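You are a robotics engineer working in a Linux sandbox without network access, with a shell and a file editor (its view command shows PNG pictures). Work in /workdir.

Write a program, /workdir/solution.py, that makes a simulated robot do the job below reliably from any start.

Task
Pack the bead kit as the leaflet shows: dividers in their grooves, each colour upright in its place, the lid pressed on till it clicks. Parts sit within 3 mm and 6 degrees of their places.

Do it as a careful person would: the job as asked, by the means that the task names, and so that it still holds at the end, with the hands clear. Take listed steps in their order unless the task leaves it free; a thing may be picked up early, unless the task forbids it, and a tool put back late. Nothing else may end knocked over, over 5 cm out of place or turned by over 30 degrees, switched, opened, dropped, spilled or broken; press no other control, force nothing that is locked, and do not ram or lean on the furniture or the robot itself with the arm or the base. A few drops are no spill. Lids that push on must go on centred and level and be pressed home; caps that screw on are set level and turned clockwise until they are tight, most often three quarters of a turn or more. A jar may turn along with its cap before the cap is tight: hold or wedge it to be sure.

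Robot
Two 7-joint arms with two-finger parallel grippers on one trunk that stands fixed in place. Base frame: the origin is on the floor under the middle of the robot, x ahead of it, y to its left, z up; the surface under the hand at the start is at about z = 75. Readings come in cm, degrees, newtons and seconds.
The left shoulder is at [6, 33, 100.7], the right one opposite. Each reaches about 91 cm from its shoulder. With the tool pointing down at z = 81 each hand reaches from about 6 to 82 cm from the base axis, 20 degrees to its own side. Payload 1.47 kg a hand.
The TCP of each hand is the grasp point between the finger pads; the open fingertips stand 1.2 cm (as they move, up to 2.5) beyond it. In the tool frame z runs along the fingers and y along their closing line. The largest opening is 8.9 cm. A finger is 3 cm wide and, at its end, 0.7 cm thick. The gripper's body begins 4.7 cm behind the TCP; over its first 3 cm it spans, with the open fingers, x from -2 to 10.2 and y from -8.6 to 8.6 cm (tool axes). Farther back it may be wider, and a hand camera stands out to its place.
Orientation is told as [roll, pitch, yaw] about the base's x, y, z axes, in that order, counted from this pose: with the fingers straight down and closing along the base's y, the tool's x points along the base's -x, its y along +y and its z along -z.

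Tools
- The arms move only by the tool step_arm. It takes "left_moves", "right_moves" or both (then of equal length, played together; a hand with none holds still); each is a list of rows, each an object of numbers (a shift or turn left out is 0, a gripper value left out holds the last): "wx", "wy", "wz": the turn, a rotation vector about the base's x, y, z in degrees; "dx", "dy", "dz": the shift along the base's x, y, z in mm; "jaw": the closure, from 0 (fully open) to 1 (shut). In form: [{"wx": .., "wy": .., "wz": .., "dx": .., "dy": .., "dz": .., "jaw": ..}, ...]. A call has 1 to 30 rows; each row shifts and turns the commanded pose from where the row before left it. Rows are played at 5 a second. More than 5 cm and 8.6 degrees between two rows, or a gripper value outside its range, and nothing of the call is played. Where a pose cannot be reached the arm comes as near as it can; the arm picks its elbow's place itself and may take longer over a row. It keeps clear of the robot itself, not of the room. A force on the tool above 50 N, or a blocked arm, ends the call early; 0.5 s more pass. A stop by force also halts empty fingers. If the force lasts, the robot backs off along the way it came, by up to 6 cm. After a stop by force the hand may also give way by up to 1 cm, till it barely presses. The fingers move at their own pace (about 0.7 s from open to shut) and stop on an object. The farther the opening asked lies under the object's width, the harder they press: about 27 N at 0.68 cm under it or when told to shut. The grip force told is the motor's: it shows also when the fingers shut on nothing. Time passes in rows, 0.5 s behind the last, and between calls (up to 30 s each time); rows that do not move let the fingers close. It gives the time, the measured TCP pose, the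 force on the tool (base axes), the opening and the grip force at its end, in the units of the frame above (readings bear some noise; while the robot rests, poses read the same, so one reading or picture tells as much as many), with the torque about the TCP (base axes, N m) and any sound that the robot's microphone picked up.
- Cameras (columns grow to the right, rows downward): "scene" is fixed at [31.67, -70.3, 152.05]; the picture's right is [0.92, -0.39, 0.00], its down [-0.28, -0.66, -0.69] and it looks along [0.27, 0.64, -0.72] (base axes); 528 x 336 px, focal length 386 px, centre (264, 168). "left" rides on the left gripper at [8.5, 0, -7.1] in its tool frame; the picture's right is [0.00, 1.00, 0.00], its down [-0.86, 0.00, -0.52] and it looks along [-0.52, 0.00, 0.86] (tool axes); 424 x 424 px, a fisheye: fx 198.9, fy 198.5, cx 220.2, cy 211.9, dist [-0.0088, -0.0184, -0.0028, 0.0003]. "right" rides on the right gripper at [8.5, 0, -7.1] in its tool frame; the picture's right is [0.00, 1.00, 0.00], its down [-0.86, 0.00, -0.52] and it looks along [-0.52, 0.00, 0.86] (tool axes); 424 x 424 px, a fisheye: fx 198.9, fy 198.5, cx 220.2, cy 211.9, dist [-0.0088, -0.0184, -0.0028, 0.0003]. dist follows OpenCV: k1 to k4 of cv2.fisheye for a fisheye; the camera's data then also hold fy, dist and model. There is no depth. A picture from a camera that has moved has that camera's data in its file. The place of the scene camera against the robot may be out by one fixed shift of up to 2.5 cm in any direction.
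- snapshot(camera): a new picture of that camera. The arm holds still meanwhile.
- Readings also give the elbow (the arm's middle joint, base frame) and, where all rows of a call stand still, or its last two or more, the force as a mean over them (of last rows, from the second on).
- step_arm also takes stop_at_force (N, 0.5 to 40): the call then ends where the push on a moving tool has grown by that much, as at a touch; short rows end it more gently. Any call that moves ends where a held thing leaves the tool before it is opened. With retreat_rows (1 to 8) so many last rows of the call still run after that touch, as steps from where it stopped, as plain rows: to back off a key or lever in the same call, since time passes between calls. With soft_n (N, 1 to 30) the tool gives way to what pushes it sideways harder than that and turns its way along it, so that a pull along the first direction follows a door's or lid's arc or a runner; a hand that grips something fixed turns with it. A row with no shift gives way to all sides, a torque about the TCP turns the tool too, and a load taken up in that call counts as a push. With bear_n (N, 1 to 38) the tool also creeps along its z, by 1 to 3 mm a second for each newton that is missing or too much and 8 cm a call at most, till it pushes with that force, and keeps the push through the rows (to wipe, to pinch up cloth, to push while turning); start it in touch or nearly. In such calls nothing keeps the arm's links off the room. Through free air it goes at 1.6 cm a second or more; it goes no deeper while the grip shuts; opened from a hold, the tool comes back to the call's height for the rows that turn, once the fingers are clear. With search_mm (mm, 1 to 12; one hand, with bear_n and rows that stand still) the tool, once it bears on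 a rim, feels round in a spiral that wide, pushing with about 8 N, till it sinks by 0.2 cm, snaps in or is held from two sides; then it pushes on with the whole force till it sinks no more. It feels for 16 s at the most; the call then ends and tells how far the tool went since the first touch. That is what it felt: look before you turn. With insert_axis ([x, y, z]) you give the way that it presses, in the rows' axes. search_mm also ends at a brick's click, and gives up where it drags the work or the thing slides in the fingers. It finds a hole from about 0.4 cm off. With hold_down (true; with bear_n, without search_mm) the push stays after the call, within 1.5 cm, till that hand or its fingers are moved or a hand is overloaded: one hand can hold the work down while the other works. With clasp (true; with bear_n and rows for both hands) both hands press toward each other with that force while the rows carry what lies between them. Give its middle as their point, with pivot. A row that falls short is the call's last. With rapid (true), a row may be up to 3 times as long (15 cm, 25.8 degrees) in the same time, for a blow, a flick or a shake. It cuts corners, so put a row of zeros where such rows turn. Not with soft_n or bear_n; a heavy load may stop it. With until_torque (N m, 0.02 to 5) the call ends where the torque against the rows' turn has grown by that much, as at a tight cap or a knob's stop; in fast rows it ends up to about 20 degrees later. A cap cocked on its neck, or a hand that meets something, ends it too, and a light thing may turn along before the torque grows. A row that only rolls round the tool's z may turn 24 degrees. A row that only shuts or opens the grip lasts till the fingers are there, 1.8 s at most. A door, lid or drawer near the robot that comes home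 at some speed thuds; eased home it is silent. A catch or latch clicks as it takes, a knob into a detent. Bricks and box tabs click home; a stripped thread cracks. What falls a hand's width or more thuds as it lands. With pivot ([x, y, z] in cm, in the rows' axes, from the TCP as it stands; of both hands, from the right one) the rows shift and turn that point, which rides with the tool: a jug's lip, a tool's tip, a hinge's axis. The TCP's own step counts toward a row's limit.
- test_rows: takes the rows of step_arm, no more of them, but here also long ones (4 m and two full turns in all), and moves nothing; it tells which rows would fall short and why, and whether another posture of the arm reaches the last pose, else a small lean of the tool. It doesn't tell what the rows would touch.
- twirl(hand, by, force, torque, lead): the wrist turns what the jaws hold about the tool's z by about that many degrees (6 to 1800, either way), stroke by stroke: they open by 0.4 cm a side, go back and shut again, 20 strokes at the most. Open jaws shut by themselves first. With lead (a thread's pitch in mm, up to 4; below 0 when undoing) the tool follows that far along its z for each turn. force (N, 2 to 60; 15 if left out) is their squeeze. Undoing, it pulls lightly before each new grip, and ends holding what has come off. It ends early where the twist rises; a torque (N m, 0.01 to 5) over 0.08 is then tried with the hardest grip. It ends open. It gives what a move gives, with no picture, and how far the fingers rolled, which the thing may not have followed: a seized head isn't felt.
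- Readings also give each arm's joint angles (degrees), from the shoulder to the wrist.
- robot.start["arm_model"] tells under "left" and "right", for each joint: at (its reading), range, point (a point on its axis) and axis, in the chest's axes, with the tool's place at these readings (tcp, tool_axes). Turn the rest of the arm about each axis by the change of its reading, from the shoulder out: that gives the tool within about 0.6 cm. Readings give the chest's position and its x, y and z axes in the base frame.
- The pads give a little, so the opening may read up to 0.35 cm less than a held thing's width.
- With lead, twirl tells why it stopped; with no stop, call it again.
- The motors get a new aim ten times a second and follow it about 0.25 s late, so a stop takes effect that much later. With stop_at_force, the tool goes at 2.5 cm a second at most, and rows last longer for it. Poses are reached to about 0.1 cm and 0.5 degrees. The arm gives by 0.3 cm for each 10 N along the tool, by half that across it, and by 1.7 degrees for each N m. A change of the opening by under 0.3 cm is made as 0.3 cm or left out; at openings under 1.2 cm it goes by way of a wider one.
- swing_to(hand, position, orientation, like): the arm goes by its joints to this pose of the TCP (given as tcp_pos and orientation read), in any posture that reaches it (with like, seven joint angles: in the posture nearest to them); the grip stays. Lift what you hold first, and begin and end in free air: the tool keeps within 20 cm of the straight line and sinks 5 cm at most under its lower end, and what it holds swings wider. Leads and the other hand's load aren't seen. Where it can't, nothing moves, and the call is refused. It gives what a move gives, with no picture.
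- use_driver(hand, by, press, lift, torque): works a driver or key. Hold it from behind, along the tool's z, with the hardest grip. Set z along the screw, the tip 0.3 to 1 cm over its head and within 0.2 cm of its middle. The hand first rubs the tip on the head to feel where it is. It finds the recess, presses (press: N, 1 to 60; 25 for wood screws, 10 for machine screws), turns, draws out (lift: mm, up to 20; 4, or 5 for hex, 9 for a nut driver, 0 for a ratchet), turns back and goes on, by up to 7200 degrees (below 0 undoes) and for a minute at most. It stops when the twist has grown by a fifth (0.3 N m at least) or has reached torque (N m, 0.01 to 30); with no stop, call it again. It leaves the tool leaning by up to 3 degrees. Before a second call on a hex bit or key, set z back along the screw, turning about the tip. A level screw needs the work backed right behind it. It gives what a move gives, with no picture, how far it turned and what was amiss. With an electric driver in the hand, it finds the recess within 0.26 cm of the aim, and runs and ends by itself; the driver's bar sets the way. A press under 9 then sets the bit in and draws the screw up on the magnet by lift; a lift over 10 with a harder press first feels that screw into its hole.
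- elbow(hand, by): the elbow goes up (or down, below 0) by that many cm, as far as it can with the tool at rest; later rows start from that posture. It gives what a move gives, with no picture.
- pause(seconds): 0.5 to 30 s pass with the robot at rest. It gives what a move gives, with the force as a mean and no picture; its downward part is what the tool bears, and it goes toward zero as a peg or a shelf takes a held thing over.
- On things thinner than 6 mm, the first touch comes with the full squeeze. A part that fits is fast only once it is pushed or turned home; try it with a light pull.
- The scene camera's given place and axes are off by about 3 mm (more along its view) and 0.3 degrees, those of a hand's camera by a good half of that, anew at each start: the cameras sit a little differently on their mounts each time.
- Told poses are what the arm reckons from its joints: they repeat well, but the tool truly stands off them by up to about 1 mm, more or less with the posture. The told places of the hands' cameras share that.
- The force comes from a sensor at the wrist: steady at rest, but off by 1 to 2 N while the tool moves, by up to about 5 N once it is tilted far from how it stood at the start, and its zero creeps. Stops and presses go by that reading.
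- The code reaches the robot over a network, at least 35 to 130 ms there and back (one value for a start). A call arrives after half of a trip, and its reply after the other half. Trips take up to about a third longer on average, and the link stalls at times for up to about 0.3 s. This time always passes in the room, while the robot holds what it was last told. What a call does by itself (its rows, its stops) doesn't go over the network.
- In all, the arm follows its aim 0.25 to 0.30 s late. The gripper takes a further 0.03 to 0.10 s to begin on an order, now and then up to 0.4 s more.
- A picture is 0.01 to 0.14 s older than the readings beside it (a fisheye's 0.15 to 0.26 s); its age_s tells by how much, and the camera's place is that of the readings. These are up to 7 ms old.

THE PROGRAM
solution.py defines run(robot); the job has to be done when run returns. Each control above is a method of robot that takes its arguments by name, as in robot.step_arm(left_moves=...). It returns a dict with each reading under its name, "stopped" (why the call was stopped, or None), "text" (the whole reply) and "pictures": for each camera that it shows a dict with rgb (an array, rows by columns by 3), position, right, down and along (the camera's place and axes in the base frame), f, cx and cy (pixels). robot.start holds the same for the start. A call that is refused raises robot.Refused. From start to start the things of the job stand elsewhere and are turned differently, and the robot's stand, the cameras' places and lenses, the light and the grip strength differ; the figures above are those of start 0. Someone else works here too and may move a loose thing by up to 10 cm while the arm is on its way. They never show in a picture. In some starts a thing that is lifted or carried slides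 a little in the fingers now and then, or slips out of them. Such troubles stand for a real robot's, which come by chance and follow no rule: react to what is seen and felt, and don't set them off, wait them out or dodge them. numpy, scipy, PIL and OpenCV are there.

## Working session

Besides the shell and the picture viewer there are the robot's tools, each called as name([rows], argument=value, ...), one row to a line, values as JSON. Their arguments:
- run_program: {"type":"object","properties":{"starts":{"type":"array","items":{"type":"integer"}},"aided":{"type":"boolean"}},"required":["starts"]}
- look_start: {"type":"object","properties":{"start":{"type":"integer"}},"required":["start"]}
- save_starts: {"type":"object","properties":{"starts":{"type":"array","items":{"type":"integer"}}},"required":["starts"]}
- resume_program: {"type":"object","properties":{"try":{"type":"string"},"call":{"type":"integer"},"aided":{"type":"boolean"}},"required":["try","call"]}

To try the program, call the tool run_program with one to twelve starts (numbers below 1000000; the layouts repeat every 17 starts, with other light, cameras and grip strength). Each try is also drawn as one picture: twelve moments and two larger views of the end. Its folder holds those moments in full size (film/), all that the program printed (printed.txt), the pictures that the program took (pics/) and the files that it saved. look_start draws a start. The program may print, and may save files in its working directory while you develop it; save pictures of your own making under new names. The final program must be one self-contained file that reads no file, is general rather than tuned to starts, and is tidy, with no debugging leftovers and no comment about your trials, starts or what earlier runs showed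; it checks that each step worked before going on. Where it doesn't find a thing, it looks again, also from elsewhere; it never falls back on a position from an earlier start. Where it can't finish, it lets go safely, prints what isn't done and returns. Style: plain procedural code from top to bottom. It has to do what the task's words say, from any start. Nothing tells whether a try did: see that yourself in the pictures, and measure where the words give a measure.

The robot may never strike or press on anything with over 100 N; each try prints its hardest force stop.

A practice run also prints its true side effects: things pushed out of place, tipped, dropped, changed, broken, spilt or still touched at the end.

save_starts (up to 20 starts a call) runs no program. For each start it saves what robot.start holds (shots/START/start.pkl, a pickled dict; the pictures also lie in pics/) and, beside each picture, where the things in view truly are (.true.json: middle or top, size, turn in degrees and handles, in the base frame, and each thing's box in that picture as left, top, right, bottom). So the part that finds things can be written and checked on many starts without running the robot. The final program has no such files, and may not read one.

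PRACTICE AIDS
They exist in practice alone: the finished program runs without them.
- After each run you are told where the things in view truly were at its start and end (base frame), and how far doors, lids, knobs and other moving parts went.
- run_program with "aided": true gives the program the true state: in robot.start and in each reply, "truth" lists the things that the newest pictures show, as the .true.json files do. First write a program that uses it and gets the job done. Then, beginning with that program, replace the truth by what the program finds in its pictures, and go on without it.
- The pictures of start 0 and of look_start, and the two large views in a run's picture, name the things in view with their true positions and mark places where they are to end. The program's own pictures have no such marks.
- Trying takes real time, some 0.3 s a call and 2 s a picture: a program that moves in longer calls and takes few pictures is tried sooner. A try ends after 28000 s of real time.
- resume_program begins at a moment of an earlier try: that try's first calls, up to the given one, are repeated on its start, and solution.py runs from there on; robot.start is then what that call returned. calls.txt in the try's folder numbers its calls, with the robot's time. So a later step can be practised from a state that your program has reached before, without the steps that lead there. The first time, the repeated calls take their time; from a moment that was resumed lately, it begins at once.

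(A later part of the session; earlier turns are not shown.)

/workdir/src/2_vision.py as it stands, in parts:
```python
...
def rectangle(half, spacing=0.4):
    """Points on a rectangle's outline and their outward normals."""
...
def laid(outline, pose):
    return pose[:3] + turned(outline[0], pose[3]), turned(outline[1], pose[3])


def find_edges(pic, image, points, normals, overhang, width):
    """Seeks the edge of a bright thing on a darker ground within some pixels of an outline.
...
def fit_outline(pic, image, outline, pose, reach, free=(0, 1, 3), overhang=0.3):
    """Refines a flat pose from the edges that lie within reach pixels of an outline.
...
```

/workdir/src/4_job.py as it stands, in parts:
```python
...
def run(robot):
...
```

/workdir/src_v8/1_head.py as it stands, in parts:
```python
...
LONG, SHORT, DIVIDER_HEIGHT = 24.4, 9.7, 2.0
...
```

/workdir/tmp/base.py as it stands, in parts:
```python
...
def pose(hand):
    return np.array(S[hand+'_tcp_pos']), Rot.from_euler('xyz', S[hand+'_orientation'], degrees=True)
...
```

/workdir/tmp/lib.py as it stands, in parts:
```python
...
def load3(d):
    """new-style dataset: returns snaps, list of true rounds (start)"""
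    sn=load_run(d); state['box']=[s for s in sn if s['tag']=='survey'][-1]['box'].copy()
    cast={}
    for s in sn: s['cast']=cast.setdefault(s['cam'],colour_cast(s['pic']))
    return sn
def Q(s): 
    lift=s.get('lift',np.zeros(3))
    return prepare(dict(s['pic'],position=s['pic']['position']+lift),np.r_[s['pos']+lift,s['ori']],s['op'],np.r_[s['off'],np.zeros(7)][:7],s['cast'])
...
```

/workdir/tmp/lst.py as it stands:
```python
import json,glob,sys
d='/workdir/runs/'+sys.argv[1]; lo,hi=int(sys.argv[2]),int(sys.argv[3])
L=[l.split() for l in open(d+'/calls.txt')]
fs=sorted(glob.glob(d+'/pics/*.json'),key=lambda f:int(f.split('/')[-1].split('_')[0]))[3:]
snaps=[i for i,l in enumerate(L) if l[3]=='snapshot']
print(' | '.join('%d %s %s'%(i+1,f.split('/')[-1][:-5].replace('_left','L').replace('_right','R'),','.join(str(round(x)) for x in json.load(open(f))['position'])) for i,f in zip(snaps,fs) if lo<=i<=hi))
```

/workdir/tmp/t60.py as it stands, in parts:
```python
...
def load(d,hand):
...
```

View /workdir/tmp/a.png

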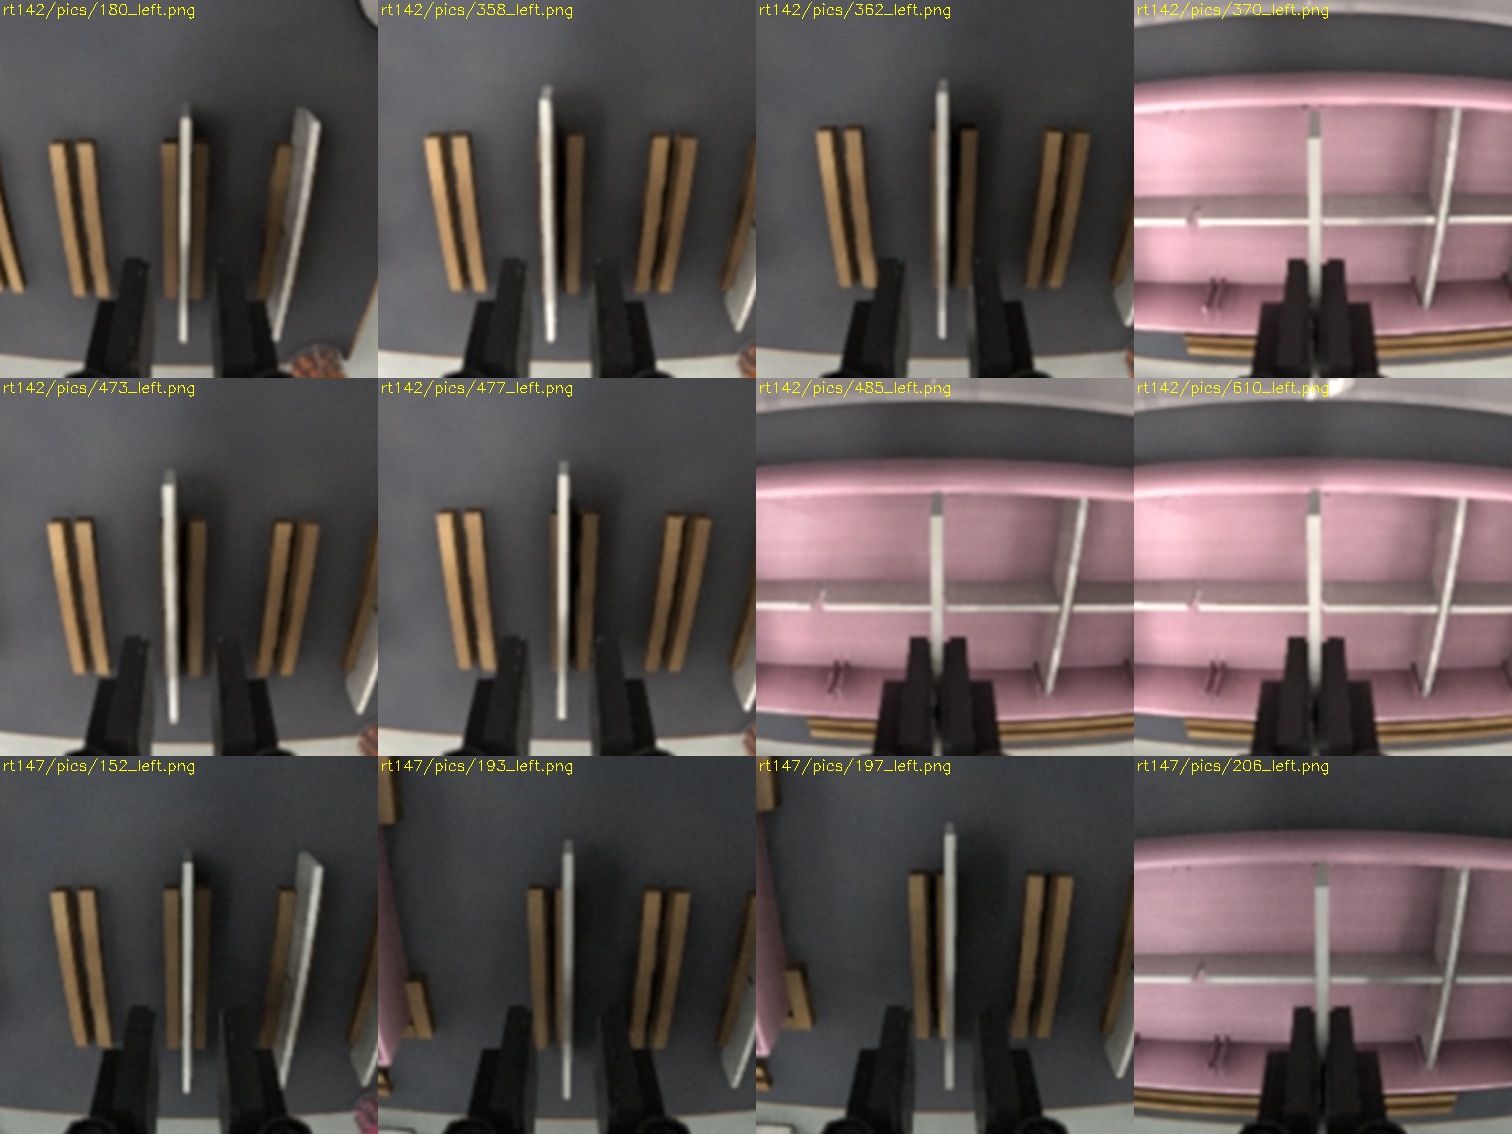

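```bash
cd /workdir; python tmp/lst.py 064_start142 620 1140 | tr '|' '\n' | grep -v ",100" | tr '\n' '|'; echo; echo; python tmp/lst.py 064_start147 640 1250 | tr '|' '\n' | grep -v ",100" | tr '\n' '|'; sed -n 186,312p src/2_vision.py
```

```text
 648 706L 40,2,95 | 651 709L 46,10,95 | 653 711L 51,2,95 | 668 727L 27,2,92 | 676 735L 40,8,92 | 686 745L 40,8,93 | 693 752L 40,8,93 | 767 828L 40,1,95 | 772 833L 46,10,95 | 774 835L 52,2,95 | 789 851L 27,2,92 | 797 859L 40,8,92 | 807 869L 40,8,93 | 814 876L 40,8,93 | 890 954L 40,1,95 | 892 956L 46,10,95 | 894 958L 52,2,95 | 912 977L 27,3,92 | 920 985L 40,8,92 | 932 997L 40,8,93 | 939 1004L 40,8,93 | 1017 1084L 40,2,95 | 1019 1086L 46,10,95 | 1021 1088L 52,2,95 | 1032 1099L 40,8,93 | 1106 1175L 40,1,95 | 1111 1180L 46,10,95 | 1113 1182L 52,2,95 | 1128 1197L 27,3,92|

647 704L 56,3,92 | 655 712L 56,3,93 | 666 724R 59,-11,93 | 669 727R 66,-16,90 | 687 745L 50,1,93 | 689 747L 48,-11,92 | 699 757L 58,20,93 | 708 767L 58,20,93 | 716 775L 58,20,93 | 718 777L 63,31,93 | 721 780L 57,39,92 | 734 793L 58,15,93 | 759 819L 59,16,93 | 762 822L 67,23,91 | 771 832L 59,16,93 | 774 835L 67,23,91 | 786 847L 59,16,93 | 789 850L 68,24,91 | 798 859L 59,15,93 | 801 862L 67,23,91 | 810 872L 59,15,93 | 813 875L 67,23,91 | 824 886L 58,15,93 | 849 912L 62,16,93 | 852 915L 55,25,91 | 861 924L 62,16,93 | 864 927L 55,25,91 | 873 936L 62,16,93 | 876 939L 55,25,91 | 885 948L 62,16,93 | 888 951L 55,24,91 | 897 961L 62,16,93 | 900 964L 55,25,91 | 911 975L 58,15,93 | 936 1001L 58,16,93 | 939 1004L 67,23,91 | 949 1014L 62,16,93 | 952 1017L 55,25,91 | 961 1026L 62,16,93 | 964 1029L 55,25,91 | 973 1038L 62,16,93 | 976 1041L 55,24,91 | 985 1051L 62,16,93 | 988 1054L 55,25,91 | 999 1065L 58,15,93 | 1025 1092L 57,16,93 | 1028 1095L 66,23,91 | 1037 1104L 62,16,93 |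 1040 1107L 55,25,91 | 1049 1116L 58,16,93 | 1052 1119L 67,24,91 | 1064 1131L 58,16,93 | 1067 1134L 67,24,91 | 1076 1144L 58,16,93 | 1079 1147L 67,24,91 | 1096 1164L 66,21,93 | 1099 1167L 54,15,86 | 1116 1184L 53,14,93 | 1118 1186L 47,25,92 | 1128 1196L 58,15,93 | 1137 1205L 58,15,93 | 1145 1213L 58,15,93 | 1147 1215L 44,5,93 | 1150 1218L 42,-7,92 | 1160 1229L 58,10,93 | 1169 1238L 58,10,93 | 1177 1246L 58,10,93 | 1179 1248L 44,14,93 | 1182 1251L 38,24,92 | 1185 1254L 58,5,93 | 1210 1280L 54,14,93 | 1213 1283L 48,24,92 | 1223 1293L 58,5,93 | 1232 1302L 58,5,93 | 1240 1310L 58,5,93 | 1244 1314R 55,-9,93 | 1247 1317R 51,-20,92|def rectangle(half, spacing=0.4):
    """Points on a rectangle's outline and their outward normals."""
    points, normals = [], []
    for axis in (0, 1):
        span = max(half[1 - axis] - 0.6, 0.03)
        for along in np.linspace(-span, span, max(int(2 * span / spacing), 6)):
            for sign in (1, -1):
                normals.append(sign * np.eye(3)[axis])
                points.append(half[axis] * normals[-1] + along * np.eye(3)[1 - axis])
    return np.array(points), np.array(normals)


def laid(outline, pose):
    return pose[:3] + turned(outline[0], pose[3]), turned(outline[1], pose[3])


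def find_edges(pic, image, points, normals, overhang, width):
    """Seeks the edge of a bright thing on a darker ground within some pixels of an outline.

    Sides that face the camera by more than the overhang aren't used. For each point it returns
    whether it is seen, whether it has an edge, the edge's shift in pixels, and the pixels per cm.
    """
    pixels = project(pic, points + 0.1 * normals) - project(pic, points)
    density = np.maximum(10 * np.linalg.norm(pixels, axis=1), 1)
    steps = np.arange(-width - 2, width + 2.1, 0.125)
    lines = points[:, None] + steps[:, None] * (normals / density[:, None])[:, None]
    profile = sample(pic, image, lines)
    seen = np.isfinite(profile).all(1) & (((points - pic['position']) * normals).sum(1) > -overhang)
    fall = -gaussian_filter1d(np.nan_to_num(profile), 6, order=1)[:, 16:-16]
    return seen, seen & (fall.max(1) > 0.01), steps[16:-16][fall.argmax(1)], density


def fit_outline(pic, image, outline, pose, reach, free=(0, 1, 3), overhang=0.3):
    """Refines a flat pose from the edges that lie within reach pixels of an outline.

    Returns the pose and the share of the seen points that agree with it, in the worse direction.
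    """
    pose, free = np.array(pose, float), list(free)
    for width in (reach, reach, 4, 3):
        points, normals = laid(outline, pose)
        seen, found, shift, density = find_edges(pic, image, points, normals, overhang, width)
        swing = np.radians((np.cross(UP, points - pose[:3]) * normals).sum(1))
        effect = np.c_[normals, swing][:, free] * density[:, None]
        weight = found * 1.0
        for scale in (6, 4, 2, 1, 0.7, 0.7, 0.7):
            matrix = (effect.T * weight) @ effect + 0.01 * np.eye(len(free))
            change = np.linalg.solve(matrix, (effect.T * weight) @ shift)
            miss = shift - effect @ change
            weight = found / (1 + (miss / scale) ** 2)
        pose[free] += change
    agree = found & (abs(miss) < 1.5)
    sides = [side for side in abs(outline[1][:, :2].T) > 0.5 if side.any()]
    return pose, min((agree & side).sum() / max((seen & side).sum(), 5) for side in sides)


def fit_box(pic, reach):
    return fit_outline(pic, pic['rosy'], rectangle(BOX_HALF), state['box'], reach)


def fingertips(tool):
    """The outline that the shut fingertips show to their camera."""
    marks = [mark for side in (1, -1) for t in np.linspace(0, 1, 20) for mark in (
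        ((-1.37, side * (0.22 + 0.25 * t), 0), (-1, 0, 0)),
        ((-1.5, side * 0.62, 0.15 + 0.6 * t), (0, side, 0)))]
    return laid(np.swapaxes(marks, 0, 1), np.r_[tool[:3] + TIP * tool_axes(tool[3:])[2], tool[5]])


def fit_camera(pics):
    """A camera's error, from pictures of the box; in the first, the shut fingers show against it.

    Returns the error and the share of the edges that agree with it, in the worst picture.
    """
    def sights(x):
        box = laid(rectangle(BOX_HALF), state['box'] + [x[7], x[8], 0, x[9]])
        return ([(corrected(pic, x), pic['rosy'], *box, 0.3) for pic in pics]
                + [(corrected(pics[0], x), pics[0]['dark'], *fingertips(pics[0]['tool']), 99)])

    def misses(x):
        return [((project(pic, points) - pixels) * across).sum(1)[found]
                for (pic, _, points, _, _), (found, pixels, across) in zip(sights(x), edges)]

    x, doubt = np.zeros(10), np.array([0.3, 0.3, 0.3, 0.4, 0.4, 0.4, 0.3, 9, 9, 9])
    for width in (10, 10, 5, 3):
        edges = []
        for pic, image, points, normals, overhang in sights(x):
            _, found, shift, density = find_edges(pic, image, points, normals, overhang, width)
            along = project(pic, points + 0.1 * np.cross(UP, normals)) - project(pic, points)
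            along /= np.linalg.norm(along, axis=1, keepdims=True) + 1e-9
            pixels = project(pic, points + normals * (shift / density)[:, None])
            edges.append((found, pixels, along[:, ::-1] * [1, -1]))
        x = least_squares(lambda x: np.concatenate(misses(x) + [x / doubt]), x,
                          loss='soft_l1', f_scale=0.7).x
    return x[:7], min((abs(miss) < 1.2).sum() / max(len(miss), 30) for miss in misses(x))


def thin_lines(pic):
    """Thin bright colourless lines, such as a divider's top edge."""
    white = np.nan_to_num(pic['white'])
    thin = white - cv2.morphologyEx(white, cv2.MORPH_OPEN, np.ones((6, 6), np.uint8))
    return cv2.dilate(ramp(thin, 0.4, 1.2), np.ones((3, 3))) * ramp(pic['saturation'], 0.2, 0.12)


def on_rack(pics, pose, length):
    """Tells whether wooden rails run along the foot of a divider; a mere glint has none."""
    rails = grid(np.linspace(-0.6, 0.6, 9), np.linspace(1 - length / 2, length / 2 - 1, 20), -1.3)
    wood = np.array([sample(pic, hue_match(pic, 33, 15) * ramp(pic['saturation'], 0.25, 0.4),
                            pose[:3] + turned(rails, pose[3])) for pic in pics])
    return np.quantile(np.nansum(wood, (0, 1)) / (np.isfinite(wood).sum((0, 1)) + 1), 0.3) > 0.04


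def find_dividers(pics, length):
    """The dividers of this length that stand in their racks, the nearest to the box first."""
    yaws = state['box'][3] + (0 if length == LONG else 90) + np.arange(-4, 5, 2)
    maps, area = [thin_lines(pic) for pic in pics], kit_area(1.5, 0.15, MAT + DIVIDER_HEIGHT)
    found = find_rectangles(pics, maps, area, (0.3, length / 2), 1.4, yaws, 8)
    poses = [pose for contrast, pose in found
             if contrast > 0.3 and not in_box(pose[:3], 1.5) and on_rack(pics, pose, length)]
    return sorted(poses, key=lambda pose: np.linalg.norm(to_kit(pose[:3])[:2]))


def fit_divider_sides(pic, pose, length, free=(0, 1, 3)):
    """Refines a divider's pose from the two long sides of its top edge."""
    points, normals = rectangle((0.1, length / 2), 0.2)
    sides = normals[:, 1] == 0
    return fit_outline(pic, pic['white'], (points[sides], normals[sides]), pose, 4, free, 99)
```

```bash
cd /workdir && cat > tmp/crops.py <<'E'
import cv2,sys,numpy as np
# crops.py cols half scale RUN:pic ...
cols,h,sc=int(sys.argv[1]),int(sys.argv[2]),float(sys.argv[3]); ims=[]
for a in sys.argv[4:]:
    if ':' in a: run,a=a.split(':')
    f='/workdir/runs/%s/pics/%s_%s.png'%(run,a[:-1].zfill(3),{'L':'left','R':'right'}[a[-1]])
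    im=cv2.imread(f)[max(195-h,0):max(195-h,0)+2*h,220-h:220+h]; im=cv2.resize(im,None,fx=sc,fy=sc,interpolation=cv2.INTER_CUBIC); cv2.putText(im,run[-3:]+' '+a,(2,14),0,.5,(0,255,255),1); ims.append(im)
while len(ims)%cols: ims.append(0*ims[0])
cv2.imwrite('/workdir/tmp/a.png',np.vstack([np.hstack(ims[i:i+cols]) for i in range(0,len(ims),cols)]))
E
python tmp/crops.py 4 100 1.85 064_start142:633L 706L 709L 727L 735L 745L 752L 833L 851L 859L 1004L 1197L
```

```text
(no output)
```

View /workdir/tmp/a.png

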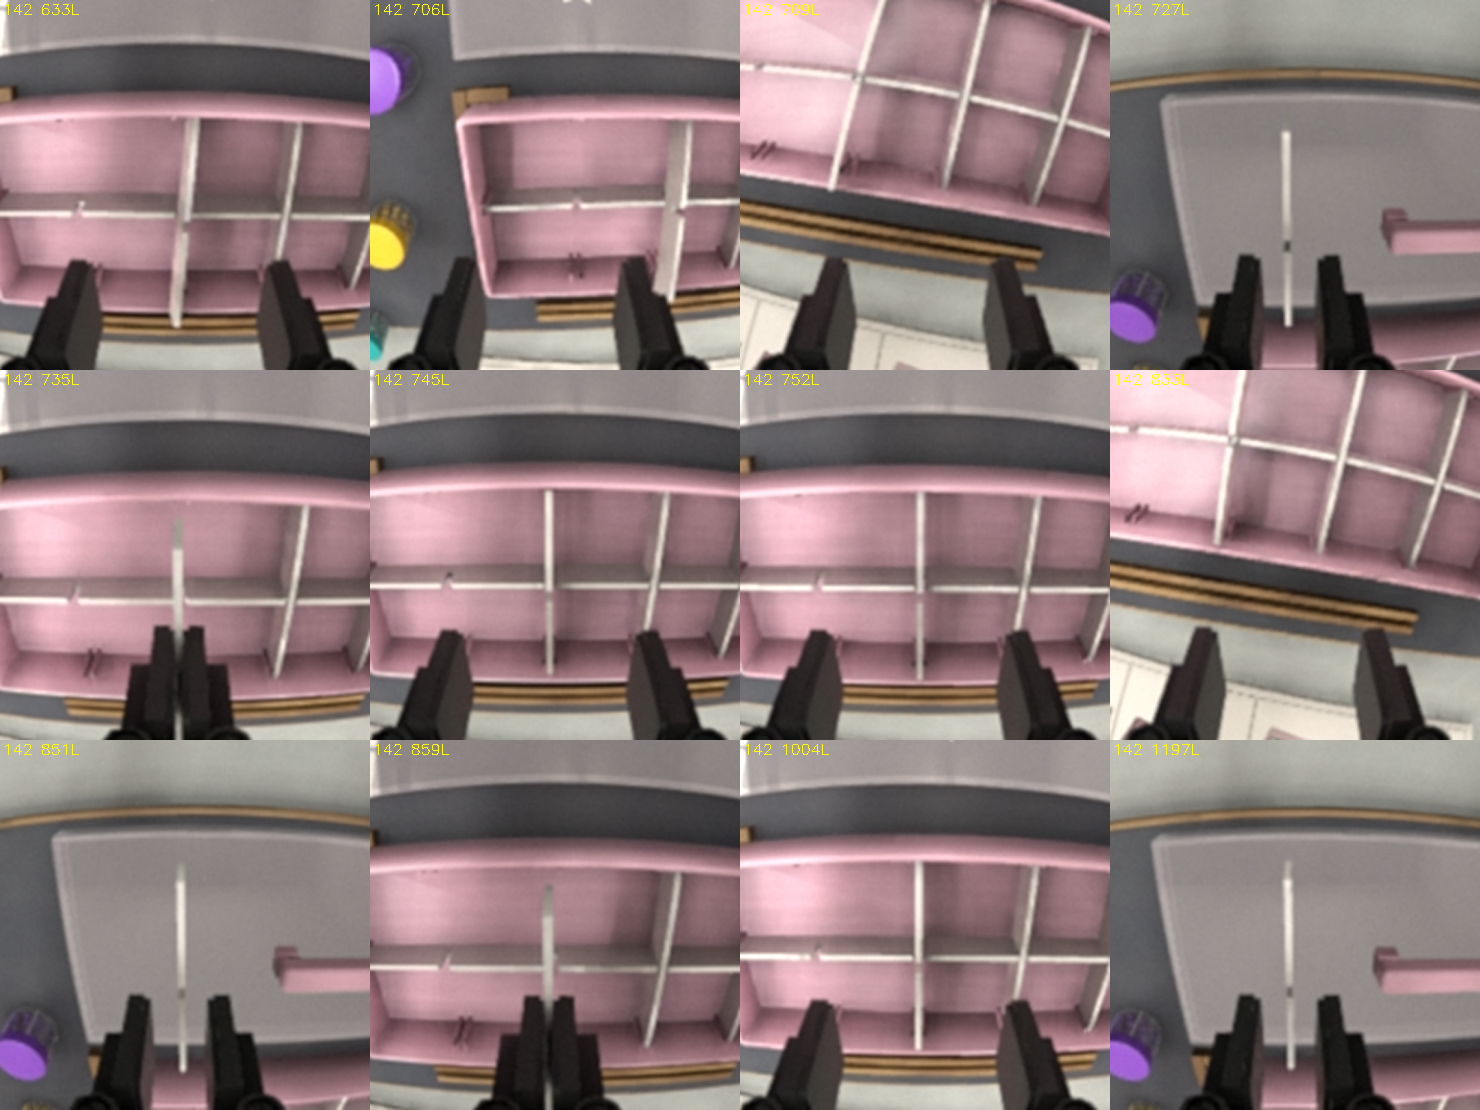

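```bash
cd /workdir; sed -n 108,143p src/2_vision.py; sed -n 355,424p src/2_vision.py; cat > tmp/t93.py <<'E'
# height of a standing divider from its apparent length in the pick picture
from lib import *
import re,os,json
def height(pic,pose,length):
    points,normals=rectangle((0.1,length/2))
    ends=[]
    for side in (1,-1):
        end=normals[:,1]==side
        p,n=laid((points[end],normals[end]),pose)
        seen,found,shift,density=find_edges(pic,pic['white'],p,n,99,10)
        ends.append(np.median((shift/density)[found]) if found.sum()>2 else np.nan)
    return (pic['position'][2]-pose[2])*(1-length/(length+sum(ends))),ends
def cases(pats):
    for d in [d for pat in pats for d in sorted(glob.glob('/workdir/runs/'+pat)) if os.path.exists(d+'/snaps.pkl')]:
        sn=load3(d); L=open(d+'/log.txt').read().split('\n')
        for i,l in enumerate(L):
            m=re.match(r'>> pick_divider \(\[([^\]]*)\], ([\d.]+)',l)
            if m:
                length=float(m[2]); ks=[]
                for x in L[i+1:]:
                    if x.startswith('>>') or x.startswith('!!'): break
                    k=re.match(r'  snap (\d+)',x)
                    if k: ks.append(int(k[1]))
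                ks=[k for k in ks if abs(sn[k]['op']-1.8)<.2]
                if ks: yield d,sn[ks[0]],ks[0],np.array(m[1].split(),float),length
if __name__=='__main__':
    R={SHORT:[],LONG:[]}
    for d,s,k,rough,length in cases(sys.argv[1:]):
        pic=Q(s); pose,q=fit_outline(pic,pic['white'],rectangle((0.1,length/2)),rough,10)
        T=[t for t in s['truth'] if 'divider' in t['name']]; t=min(T,key=lambda t:np.linalg.norm(pose[:2]-t['centre'][:2]))
        dz,ends=height(pic,pose,length); err=pose[2]+dz-t['centre'][2]-1; R[length].append(err)
        if not abs(err)<.25 or abs(t['centre'][2]+1-rough[2])>.2: print(d[-12:],k,length,'pitch %.0f'%s['ori'][1],'true dz %.2f'%(t['centre'][2]+1-rough[2]),'dz %.2f'%dz,np.round(ends,2),'q %.2f'%q)
    for l,e in R.items(): print(l,len(e),np.nanpercentile(e,[0,5,50,95,100]).round(2),np.isnan(e).sum())
E
cd tmp; time python t93.py '04[4-7]_*' '052_*' '039_*'
```

```text
def colour_cast(raw):
    """The colour that the mat's grey has in this camera, judged by the gripper's housing."""
    row, column = int(raw['cy']) + 150, int(raw['cx'])
    cast = raw['rgb'][row - 20:row + 20, column - 50:column + 50].mean((0, 1)) * [1.02, 1, 1.047]
    return np.float32(cast / cast.mean())


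def corrected(pic, error):
    """The picture with its camera shifted (3 numbers), turned (3) and zoomed (per cent)."""
    turn, zoom = Rotation.from_rotvec(error[3:6], degrees=True).as_matrix(), 1 + error[6] / 100
    return dict(pic, position=pic['position'] + error[:3] @ pic['axes'], axes=turn @ pic['axes'],
                f=pic['f'] * zoom, fy=pic['fy'] * zoom)


def prepare(raw, tool, opening, error, cast):
    """Adds a picture's hue, saturation and brightness, all relative to the mat's dark grey."""
    axes = np.array([raw['right'], raw['down'], raw['along']])
    pic = corrected(dict(raw, tool=tool, axes=axes), error)
    rgb = raw['rgb'] / cast
    hidden = gripper_mask(pic, opening)
    greys = np.where(hidden, np.float32(np.nan), rgb.mean(2))
    if 'box' in state:
        on_mat = sample(pic, greys, kit_area(0, 0.5, MAT))
        greys = on_mat if np.isfinite(on_mat).sum() > 200 else greys
    rgb /= np.nanpercentile(greys, 27) + 1
    hsv = cv2.cvtColor(rgb, cv2.COLOR_RGB2HSV)
    hsv[hidden] = np.nan
    pic['hue'], pic['saturation'], pic['value'] = cv2.split(hsv)
    pic['white'] = pic['value'] * (1 - pic['saturation'])
    pic['dark'] = -rgb.mean(2)
    pic['rosy'] = pic['white'] + rgb @ np.float32([2, -4, 2])
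    return pic


def divider_white(pic):
    return cv2.GaussianBlur(ramp(pic['white'], 1.1, 3.0) * (1 - box_pink(pic)), (3, 3), 0.7)


def strip_contrast(pics, maps, pose, outline, gap):
    """By how much a strip at a pose is brighter than what lies a gap beyond its outline."""
    points, normals = outline
    inner = points - normals * min(gap, points[:, 1].max())
    places = pose[:3] + np.array([inner, points + gap * normals]) @ frame(pose[3:])
    steps = np.array([np.subtract(*sample(pic, image, places)) for pic, image in zip(pics, maps)])
    steps = np.nansum(steps, 0) / (np.isfinite(steps).sum(0) + 0.5)
    sides = [steps[normals[:, 1] == side].mean() for side in (1, -1, 0)]
    return 0.7 * np.mean(sides) + 0.3 * min(sides[:2])


def fit_stray(pics, pose, length):
    """The divider near a pose: whether it lies, and the pose of its upper face or top edge."""
    maps, fits = [divider_white(pic) for pic in pics], []
    for lying, slope in product((False, True), (0, 175 / length, -175 / length)):
        outline = rectangle((length / 2, DIVIDER_HEIGHT / 2 + 0.05 if lying else 0.1), length / 16)
        scale = np.array([1, 1, 1, 30 if lying else 0.001, 100 / length, 100 / length])
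        guess = np.r_[pose[:3], 0, slope, pose[-1]] / scale
        for gap in (0.7, 0.4, 0.2):
            fit = descend(lambda x: -strip_contrast(pics, maps, x * scale, outline, gap),
                          guess, [gap] * 6, 150)
            guess = fit.x
        fits.append({'contrast': -fit.fun, 'lying': lying, 'pose': guess * scale, 'length': length})
    return max(fits, key=lambda fit: fit['contrast'])


def among(pose, length, dividers):
    """Tells whether a top edge at this pose runs along one of these standing dividers."""
    line = pose[:3] + np.outer([-0.3, 0, 0.3], length * heading(pose[-1]))
    return any(outside(line, top, (0.7, size / 2)).min() < 0
               and abs(wrap(pose[-1] - top[3] - 90, 180)) < 15
               and -1.5 < pose[2] - top[2] < (0.4 if size == length else 3)
               for top, size in dividers)


def is_stray(fit, dividers, least):
    known = not fit['lying'] and among(fit['pose'], fit['length'], dividers)
    return fit['contrast'] > least and not known


def find_strays(pics, length, dividers):
    """What may be a divider of this length on the mat, lid or box, other than these; best first."""
    maps = [covered(pic, MAT_MIDDLE + 1.5, np.subtract(MAT_HALF, [2.5, 1]), [MAT])
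            * np.maximum(divider_white(pic), thin_lines(pic)) for pic in pics]
    peaks = [peak for z in (MAT + 0.4, MAT + 2.2, RIM - 0.4, RIM + 0.8) for peak in find_rectangles(
        pics, maps, kit_area(0, 0.25, z), (length / 2, 0.3), 1.4, np.arange(-90, 90, 7.5), 8)]
    fits = [fit_stray(pics, pose, length) for contrast, pose in peaks
            if contrast > 0.12 and not among(pose, length, dividers)]
    strays = []
    for fit in sorted(fits, key=lambda fit: -fit['contrast']):
        if is_stray(fit, dividers, 0.1) and all(
                np.linalg.norm(fit['pose'][:3] - other['pose'][:3]) > 3 for other in strays):
            strays.append(fit)
    return strays


def top_side(pics, stray):
    """1 if a lying divider's top edge is on the side of its pose's y, else -1, by its notches."""
    pose, short = stray['pose'], stray['length'] == SHORT
    along = np.arange(-0.8, 0.81, 0.05) + (0 if short else CELL / 2)
    dips = []
    for side in (1, -1):
        places = pose[:3] + grid(along, side * np.array([0.35, 0.55, 0.75]), 0) @ frame(pose[3:])
        lines = [sample(pic, divider_white(pic), places).mean(1) for pic in pics]
        dips.append(np.nansum([np.median(line) - line.min() for line in lines]))
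    return 1 if (dips[0] < dips[1]) == short else -1
/044_start74 21 24.4 pitch -0 true dz 0.00 dz nan [nan  0.] q 1.00
/044_start75 21 24.4 pitch 0 true dz 0.00 dz nan [ 0. nan] q 1.00
/044_start76 21 24.4 pitch -0 true dz 0.00 dz nan [nan  0.] q 1.00
/044_start77 21 24.4 pitch -0 true dz 0.00 dz nan [ 0. nan] q 1.00
/044_start78 21 24.4 pitch 0 true dz 0.00 dz nan [ 0. nan] q 0.99
/044_start79 21 24.4 pitch 10 true dz 0.00 dz nan [nan  0.] q 1.00
/044_start80 21 24.4 pitch 10 true dz 0.00 dz nan [ 0. nan] q 1.00
/044_start81 21 24.4 pitch -0 true dz 0.00 dz nan [ 0. nan] q 1.00
/044_start81 34 24.4 pitch -0 true dz 0.00 dz nan [nan  0.] q 1.00
/045_start82 21 24.4 pitch 0 true dz 0.00 dz nan [ 0. nan] q 0.98
/045_start83 21 24.4 pitch 10 true dz 0.00 dz nan [ 0. nan] q 1.00
/045_start84 21 24.4 pitch 0 true dz 0.00 dz nan [nan  0.] q 1.00
/045_start85 21 24.4 pitch 10 true dz 0.00 dz nan [ 0. nan] q 1.00
/045_start85 27 9.7 pitch -0 true dz 0.40 dz nan [nan  0.] q 0.93
/045_start85 40 9.7 pitch 0 true dz 0.40 dz nan [nan  0.] q 1.00
/045_start85 53 9.7 pitch 0 true dz 0.40 dz nan [nan  0.] q 0.93
/045_start85 66 9.7 pitch 0 true dz 0.40 dz nan [nan  0.] q 1.00
/045_start85 79 9.7 pitch -0 true dz 0.40 dz nan [  nan -0.06] q 0.90
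/045_start85 92 9.7 pitch 0 true dz 0.40 dz nan [  nan -0.01] q 0.90
/045_start85 105 9.7 pitch 0 true dz 0.40 dz nan [nan  0.] q 1.00
/046_start85 21 24.4 pitch 10 true dz 0.00 dz nan [ 0. nan] q 1.00
/046_start86 21 24.4 pitch 0 true dz 0.00 dz nan [ 0. nan] q 1.00
/046_start87 21 24.4 pitch 0 true dz 0.00 dz nan [nan  0.] q 1.00
/046_start88 21 24.4 pitch -0 true dz 0.00 dz nan [ 0. nan] q 1.00
/046_start89 21 24.4 pitch -0 true dz 0.00 dz nan [ 0. nan] q 1.00
/046_start90 21 24.4 pitch 0 true dz 0.00 dz nan [nan  0.] q 1.00
/046_start91 21 24.4 pitch -0 true dz 0.00 dz nan [nan  0.] q 1.00
/046_start92 21 24.4 pitch -0 true dz 0.00 dz nan [nan  0.] q 1.00
/046_start93 21 24.4 pitch 0 true dz 0.00 dz nan [nan  0.] q 1.00
/046_start94 21 24.4 pitch 0 true dz 0.00 dz nan [nan  0.] q 1.00
/046_start95 21 24.4 pitch -0 true dz 0.00 dz nan [ 0. nan] q 1.00
/046_start96 21 24.4 pitch 10 true dz 0.00 dz nan [nan  0.] q 1.00
047_start100 21 24.4 pitch 10 true dz 0.00 dz nan [nan  0.] q 1.00
047_start101 21 24.4 pitch 0 true dz 0.00 dz nan [nan  0.] q 1.00
047_start102 21 24.4 pitch 10 true dz 0.00 dz nan [ 0. nan] q 0.99
047_start103 21 24.4 pitch -0 true dz 0.00 dz nan [ 0. nan] q 1.00
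047_start103 33 24.4 pitch 0 true dz 0.00 dz nan [ 0. nan] q 1.00
047_start104 21 24.4 pitch -0 true dz 0.00 dz nan [nan  0.] q 1.00
047_start105 21 24.4 pitch 0 true dz 0.00 dz nan [ 0. nan] q 1.00
047_start113 21 24.4 pitch 10 true dz 0.00 dz nan [nan  0.] q 1.00
/047_start97 21 24.4 pitch 10 true dz 0.00 dz nan [ 0. nan] q 1.00
/047_start98 21 24.4 pitch 0 true dz 0.00 dz nan [nan  0.] q 1.00
/047_start99 21 24.4 pitch -0 true dz 0.00 dz nan [ 0. nan] q 1.00
052_start132 22 24.4 pitch -0 true dz 0.00 dz nan [ 0. nan] q 1.00
052_start134 22 24.4 pitch 10 true dz 0.00 dz nan [ 0. nan] q 1.00
052_start136 22 24.4 pitch 10 true dz 0.00 dz nan [ 0. nan] q 1.00
052_start137 22 24.4 pitch 0 true dz 0.00 dz nan [ 0. nan] q 1.00
/039_start25 21 24.4 pitch -0 true dz 0.00 dz nan [nan  0.] q 1.00
/039_start38 21 24.4 pitch -0 true dz 0.00 dz nan [ 0. nan] q 1.00
/039_start58 21 24.4 pitch -0 true dz 0.00 dz nan [ 0. nan] q 0.99
/039_start62 21 24.4 pitch 10 true dz 0.00 dz nan [nan  0.] q 1.00
/039_start68 21 24.4 pitch 10 true dz 0.00 dz nan [ 0. nan] q 1.00
/039_start73 21 24.4 pitch -0 true dz 0.00 dz nan [nan  0.] q 1.00
9.7 188 [-0.09  0.03  0.1   0.16  0.23] 7
24.4 46 [nan nan nan nan nan] 46
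real	0m8.273s
user	0m5.968s
sys	0m2.196s
```

```bash
cd /workdir; sed -n 84,107p src/2_vision.py; sed -n 152,185p src/2_vision.py; sed -n 313,354p src/2_vision.py; python -c "
import json; j=json.load(open('runs/064_start142/pics/201_left.json')); print(j)"; python tmp/mont.py tmp/a.png 0.72 5 runs/064_start142/pics/{201,203,205,207,210}_left.png runs/064_start142/pics/{214,216,218,221,223}_right.png
```

```text
def gripper_mask(pic, opening):
    """True where the picture shows the gripper or lies outside the lens's circle."""
    rows, columns = np.indices(pic['rgb'].shape[:2])
    mask = np.hypot(columns - pic['cx'], rows - pic['cy']) > 205
    mask = (mask | (rows > pic['cy'] + 96)).astype(np.uint8)
    tip = TIP - 1.26 * (opening / FULL_OPENING) ** 3.2
    finger = [(-0.1, 0.25), (0.9, 0.25), (1.5, -1.3), (-0.1, -4.2), (2.0, -4.2)]
    for side in (1, -1):
        corners = [(x, side * (opening / 2 + y), tip + z) for x in (-1.7, 1.7) for y, z in finger]
        pixels = project(pic, pic['tool'][:3] + np.array(corners) @ tool_axes(pic['tool'][3:]))
        cv2.fillConvexPoly(mask, cv2.convexHull(np.int32(np.round(pixels))), 1)
    return mask > 0


def covered(pic, middle, half, heights):
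    """1 where the picture shows a rectangle of the kit frame at one of these heights, else 0."""
    mask = np.zeros(pic['value'].shape, np.float32)
    corners = np.array([(1, 1), (1, -1), (-1, -1), (-1, 1)]) * half + [middle, 0]
    border = np.linspace(corners, np.roll(corners, -1, 0), 40, axis=1).reshape(-1, 2)
    for z in heights:
        pixels = project(pic, from_kit(np.c_[border, np.full(len(border), z)]))
        cv2.fillPoly(mask, [np.int32(np.round(pixels))], 1)
    return mask
def box_pink(pic):
    return (ramp(abs(wrap(pic['hue'] + 15)), 50, 35) * ramp(pic['saturation'], 0.08, 0.14)
            * ramp(pic['value'], 1.2, 1.6))


# ---------------------------------------------------------------- box, lid and dividers

def find_rectangles(pics, maps, area, half, margin, yaws, count=1):
    """Where rectangles stand out most in maps of the pictures: a list of (contrast, flat pose).

    The area is an even grid of places; each place takes the mean of the maps that show it.
    """
    views = np.array([sample(pic, image, area) for pic, image in zip(pics, maps)])
    mean = np.float32(np.nansum(views, 0) / np.maximum(np.isfinite(views).sum(0), 1))
    step = area[1, 0] - area[0, 0]
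    size = int((max(half) + margin) / np.linalg.norm(step)) + 1
    offsets = grid(*[np.arange(-size, size + 1) * np.linalg.norm(step)] * 2, 0)
    scores = []
    for yaw in yaws:
        beyond = (abs(turned(offsets, bearing(step) - yaw)[..., :2]) - half).max(-1)
        inner, ring = beyond <= 0, (beyond > margin / 3) & (beyond <= margin)
        kernel = np.float32(inner / inner.sum() - ring / ring.sum())
        scores.append(cv2.filter2D(mean, -1, kernel, borderType=cv2.BORDER_CONSTANT))
    score, choice = np.max(scores, 0), np.argmax(scores, 0)
    found = []
    for _ in range(count):
        peak = np.unravel_index(score.argmax(), score.shape)
        yaw = yaws[choice[peak]]
        found.append((float(score[peak]), np.array([*area[peak], yaw])))
        beyond = abs(turned(area - area[peak], -yaw)[..., :2]) - half
        score[(beyond < np.maximum(half, margin)).all(-1)] = -1
    return found


def find_lid(pics):
    """The lid's pose, found by the pink handle on its grey plate, or None."""
    area = kit_area(6, 0.25, MAT + LID_HANDLE)
    handles = find_rectangles(pics, [box_pink(pic) for pic in pics], area, HANDLE_HALF, 1.6,
                              np.arange(-90, 90, 5), 10)
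    plate = grid(*[np.linspace(1 - half, half - 1, 15) for half in LID_HALF], 0)
    for contrast, pose in handles:
        pose[2] = MAT + LID_PLATE
        points = pose[:3] + turned(plate, pose[3])
        shades = np.array([sample(pic, pic['white'], points) for pic in pics])
        grey = ((shades > 1.15) & (shades < 2.1)).sum() / (np.isfinite(shades).sum() + 1)
        on_mat = abs(to_kit(pose[:3])[1]) < MAT_HALF[1] - LID_HALF[0]
        if contrast > 0.35 and grey > 0.7 and on_mat and not in_box(pose[:3], 2):
            return pose
    return None


def fit_lid(pic):
    """The lid's pose in a close picture: first from its handle, then from its plate's outline."""
    pose, above = find_lid([pic]), np.array([0, 0, LID_HANDLE - LID_PLATE, 0])
    if pose is None:
        raise Setback('the lid is not where it was')
    handle, quality = fit_outline(pic, pic['rosy'], rectangle(HANDLE_HALF, 0.2), pose + above, 8)
    if quality < 0.5:
        raise Setback('the handle of the lid is not clear to see')
    pose, quality = fit_outline(pic, pic['white'], rectangle(LID_HALF), handle - above, 4)
    return pose if quality > 0.4 and np.linalg.norm(pose[:2] - handle[:2]) < 0.4 else handle - above


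def find_handle_at_box(pics):
    """The pose of the handle's top if the lid rests on the box or right beside it, else None."""
    maps = [box_pink(pic) * ramp(pic['value'], 1.8, 2.3) * ramp(pic['saturation'], 0.42, 0.33)
            for pic in pics]
    span, yaws = np.arange(-20, 15, 0.25), state['box'][3] + np.arange(-30, 31, 5)
    peaks = [find_rectangles(pics, maps, from_kit(grid(span, span, z)), HANDLE_HALF, 1.6, yaws)[0]
             for z in MAT + LID_HANDLE + np.arange(0, 3.6, 0.5)]
    contrast, pose = max(peaks, key=lambda peak: peak[0])
    return pose if contrast > 0.62 and in_box(pose[:3], LID_HALF[0] + 1.5) else None


# ---------------------------------------------------------------- stray dividers

{'position': [36.22, 12.63, 100.01], 'right': [-0.1602, 0.9871, 0.0015], 'down': [0.843, 0.136, 0.5206], 'along': [0.5136, 0.0847, -0.8539], 'f': 198.9, 'cx': 220.2, 'cy': 211.9, 'fy': 198.5, 'dist': [-0.0088, -0.0184, -0.0028, 0.0003], 'model': 'fisheye', 'age_s': 0.231}
```

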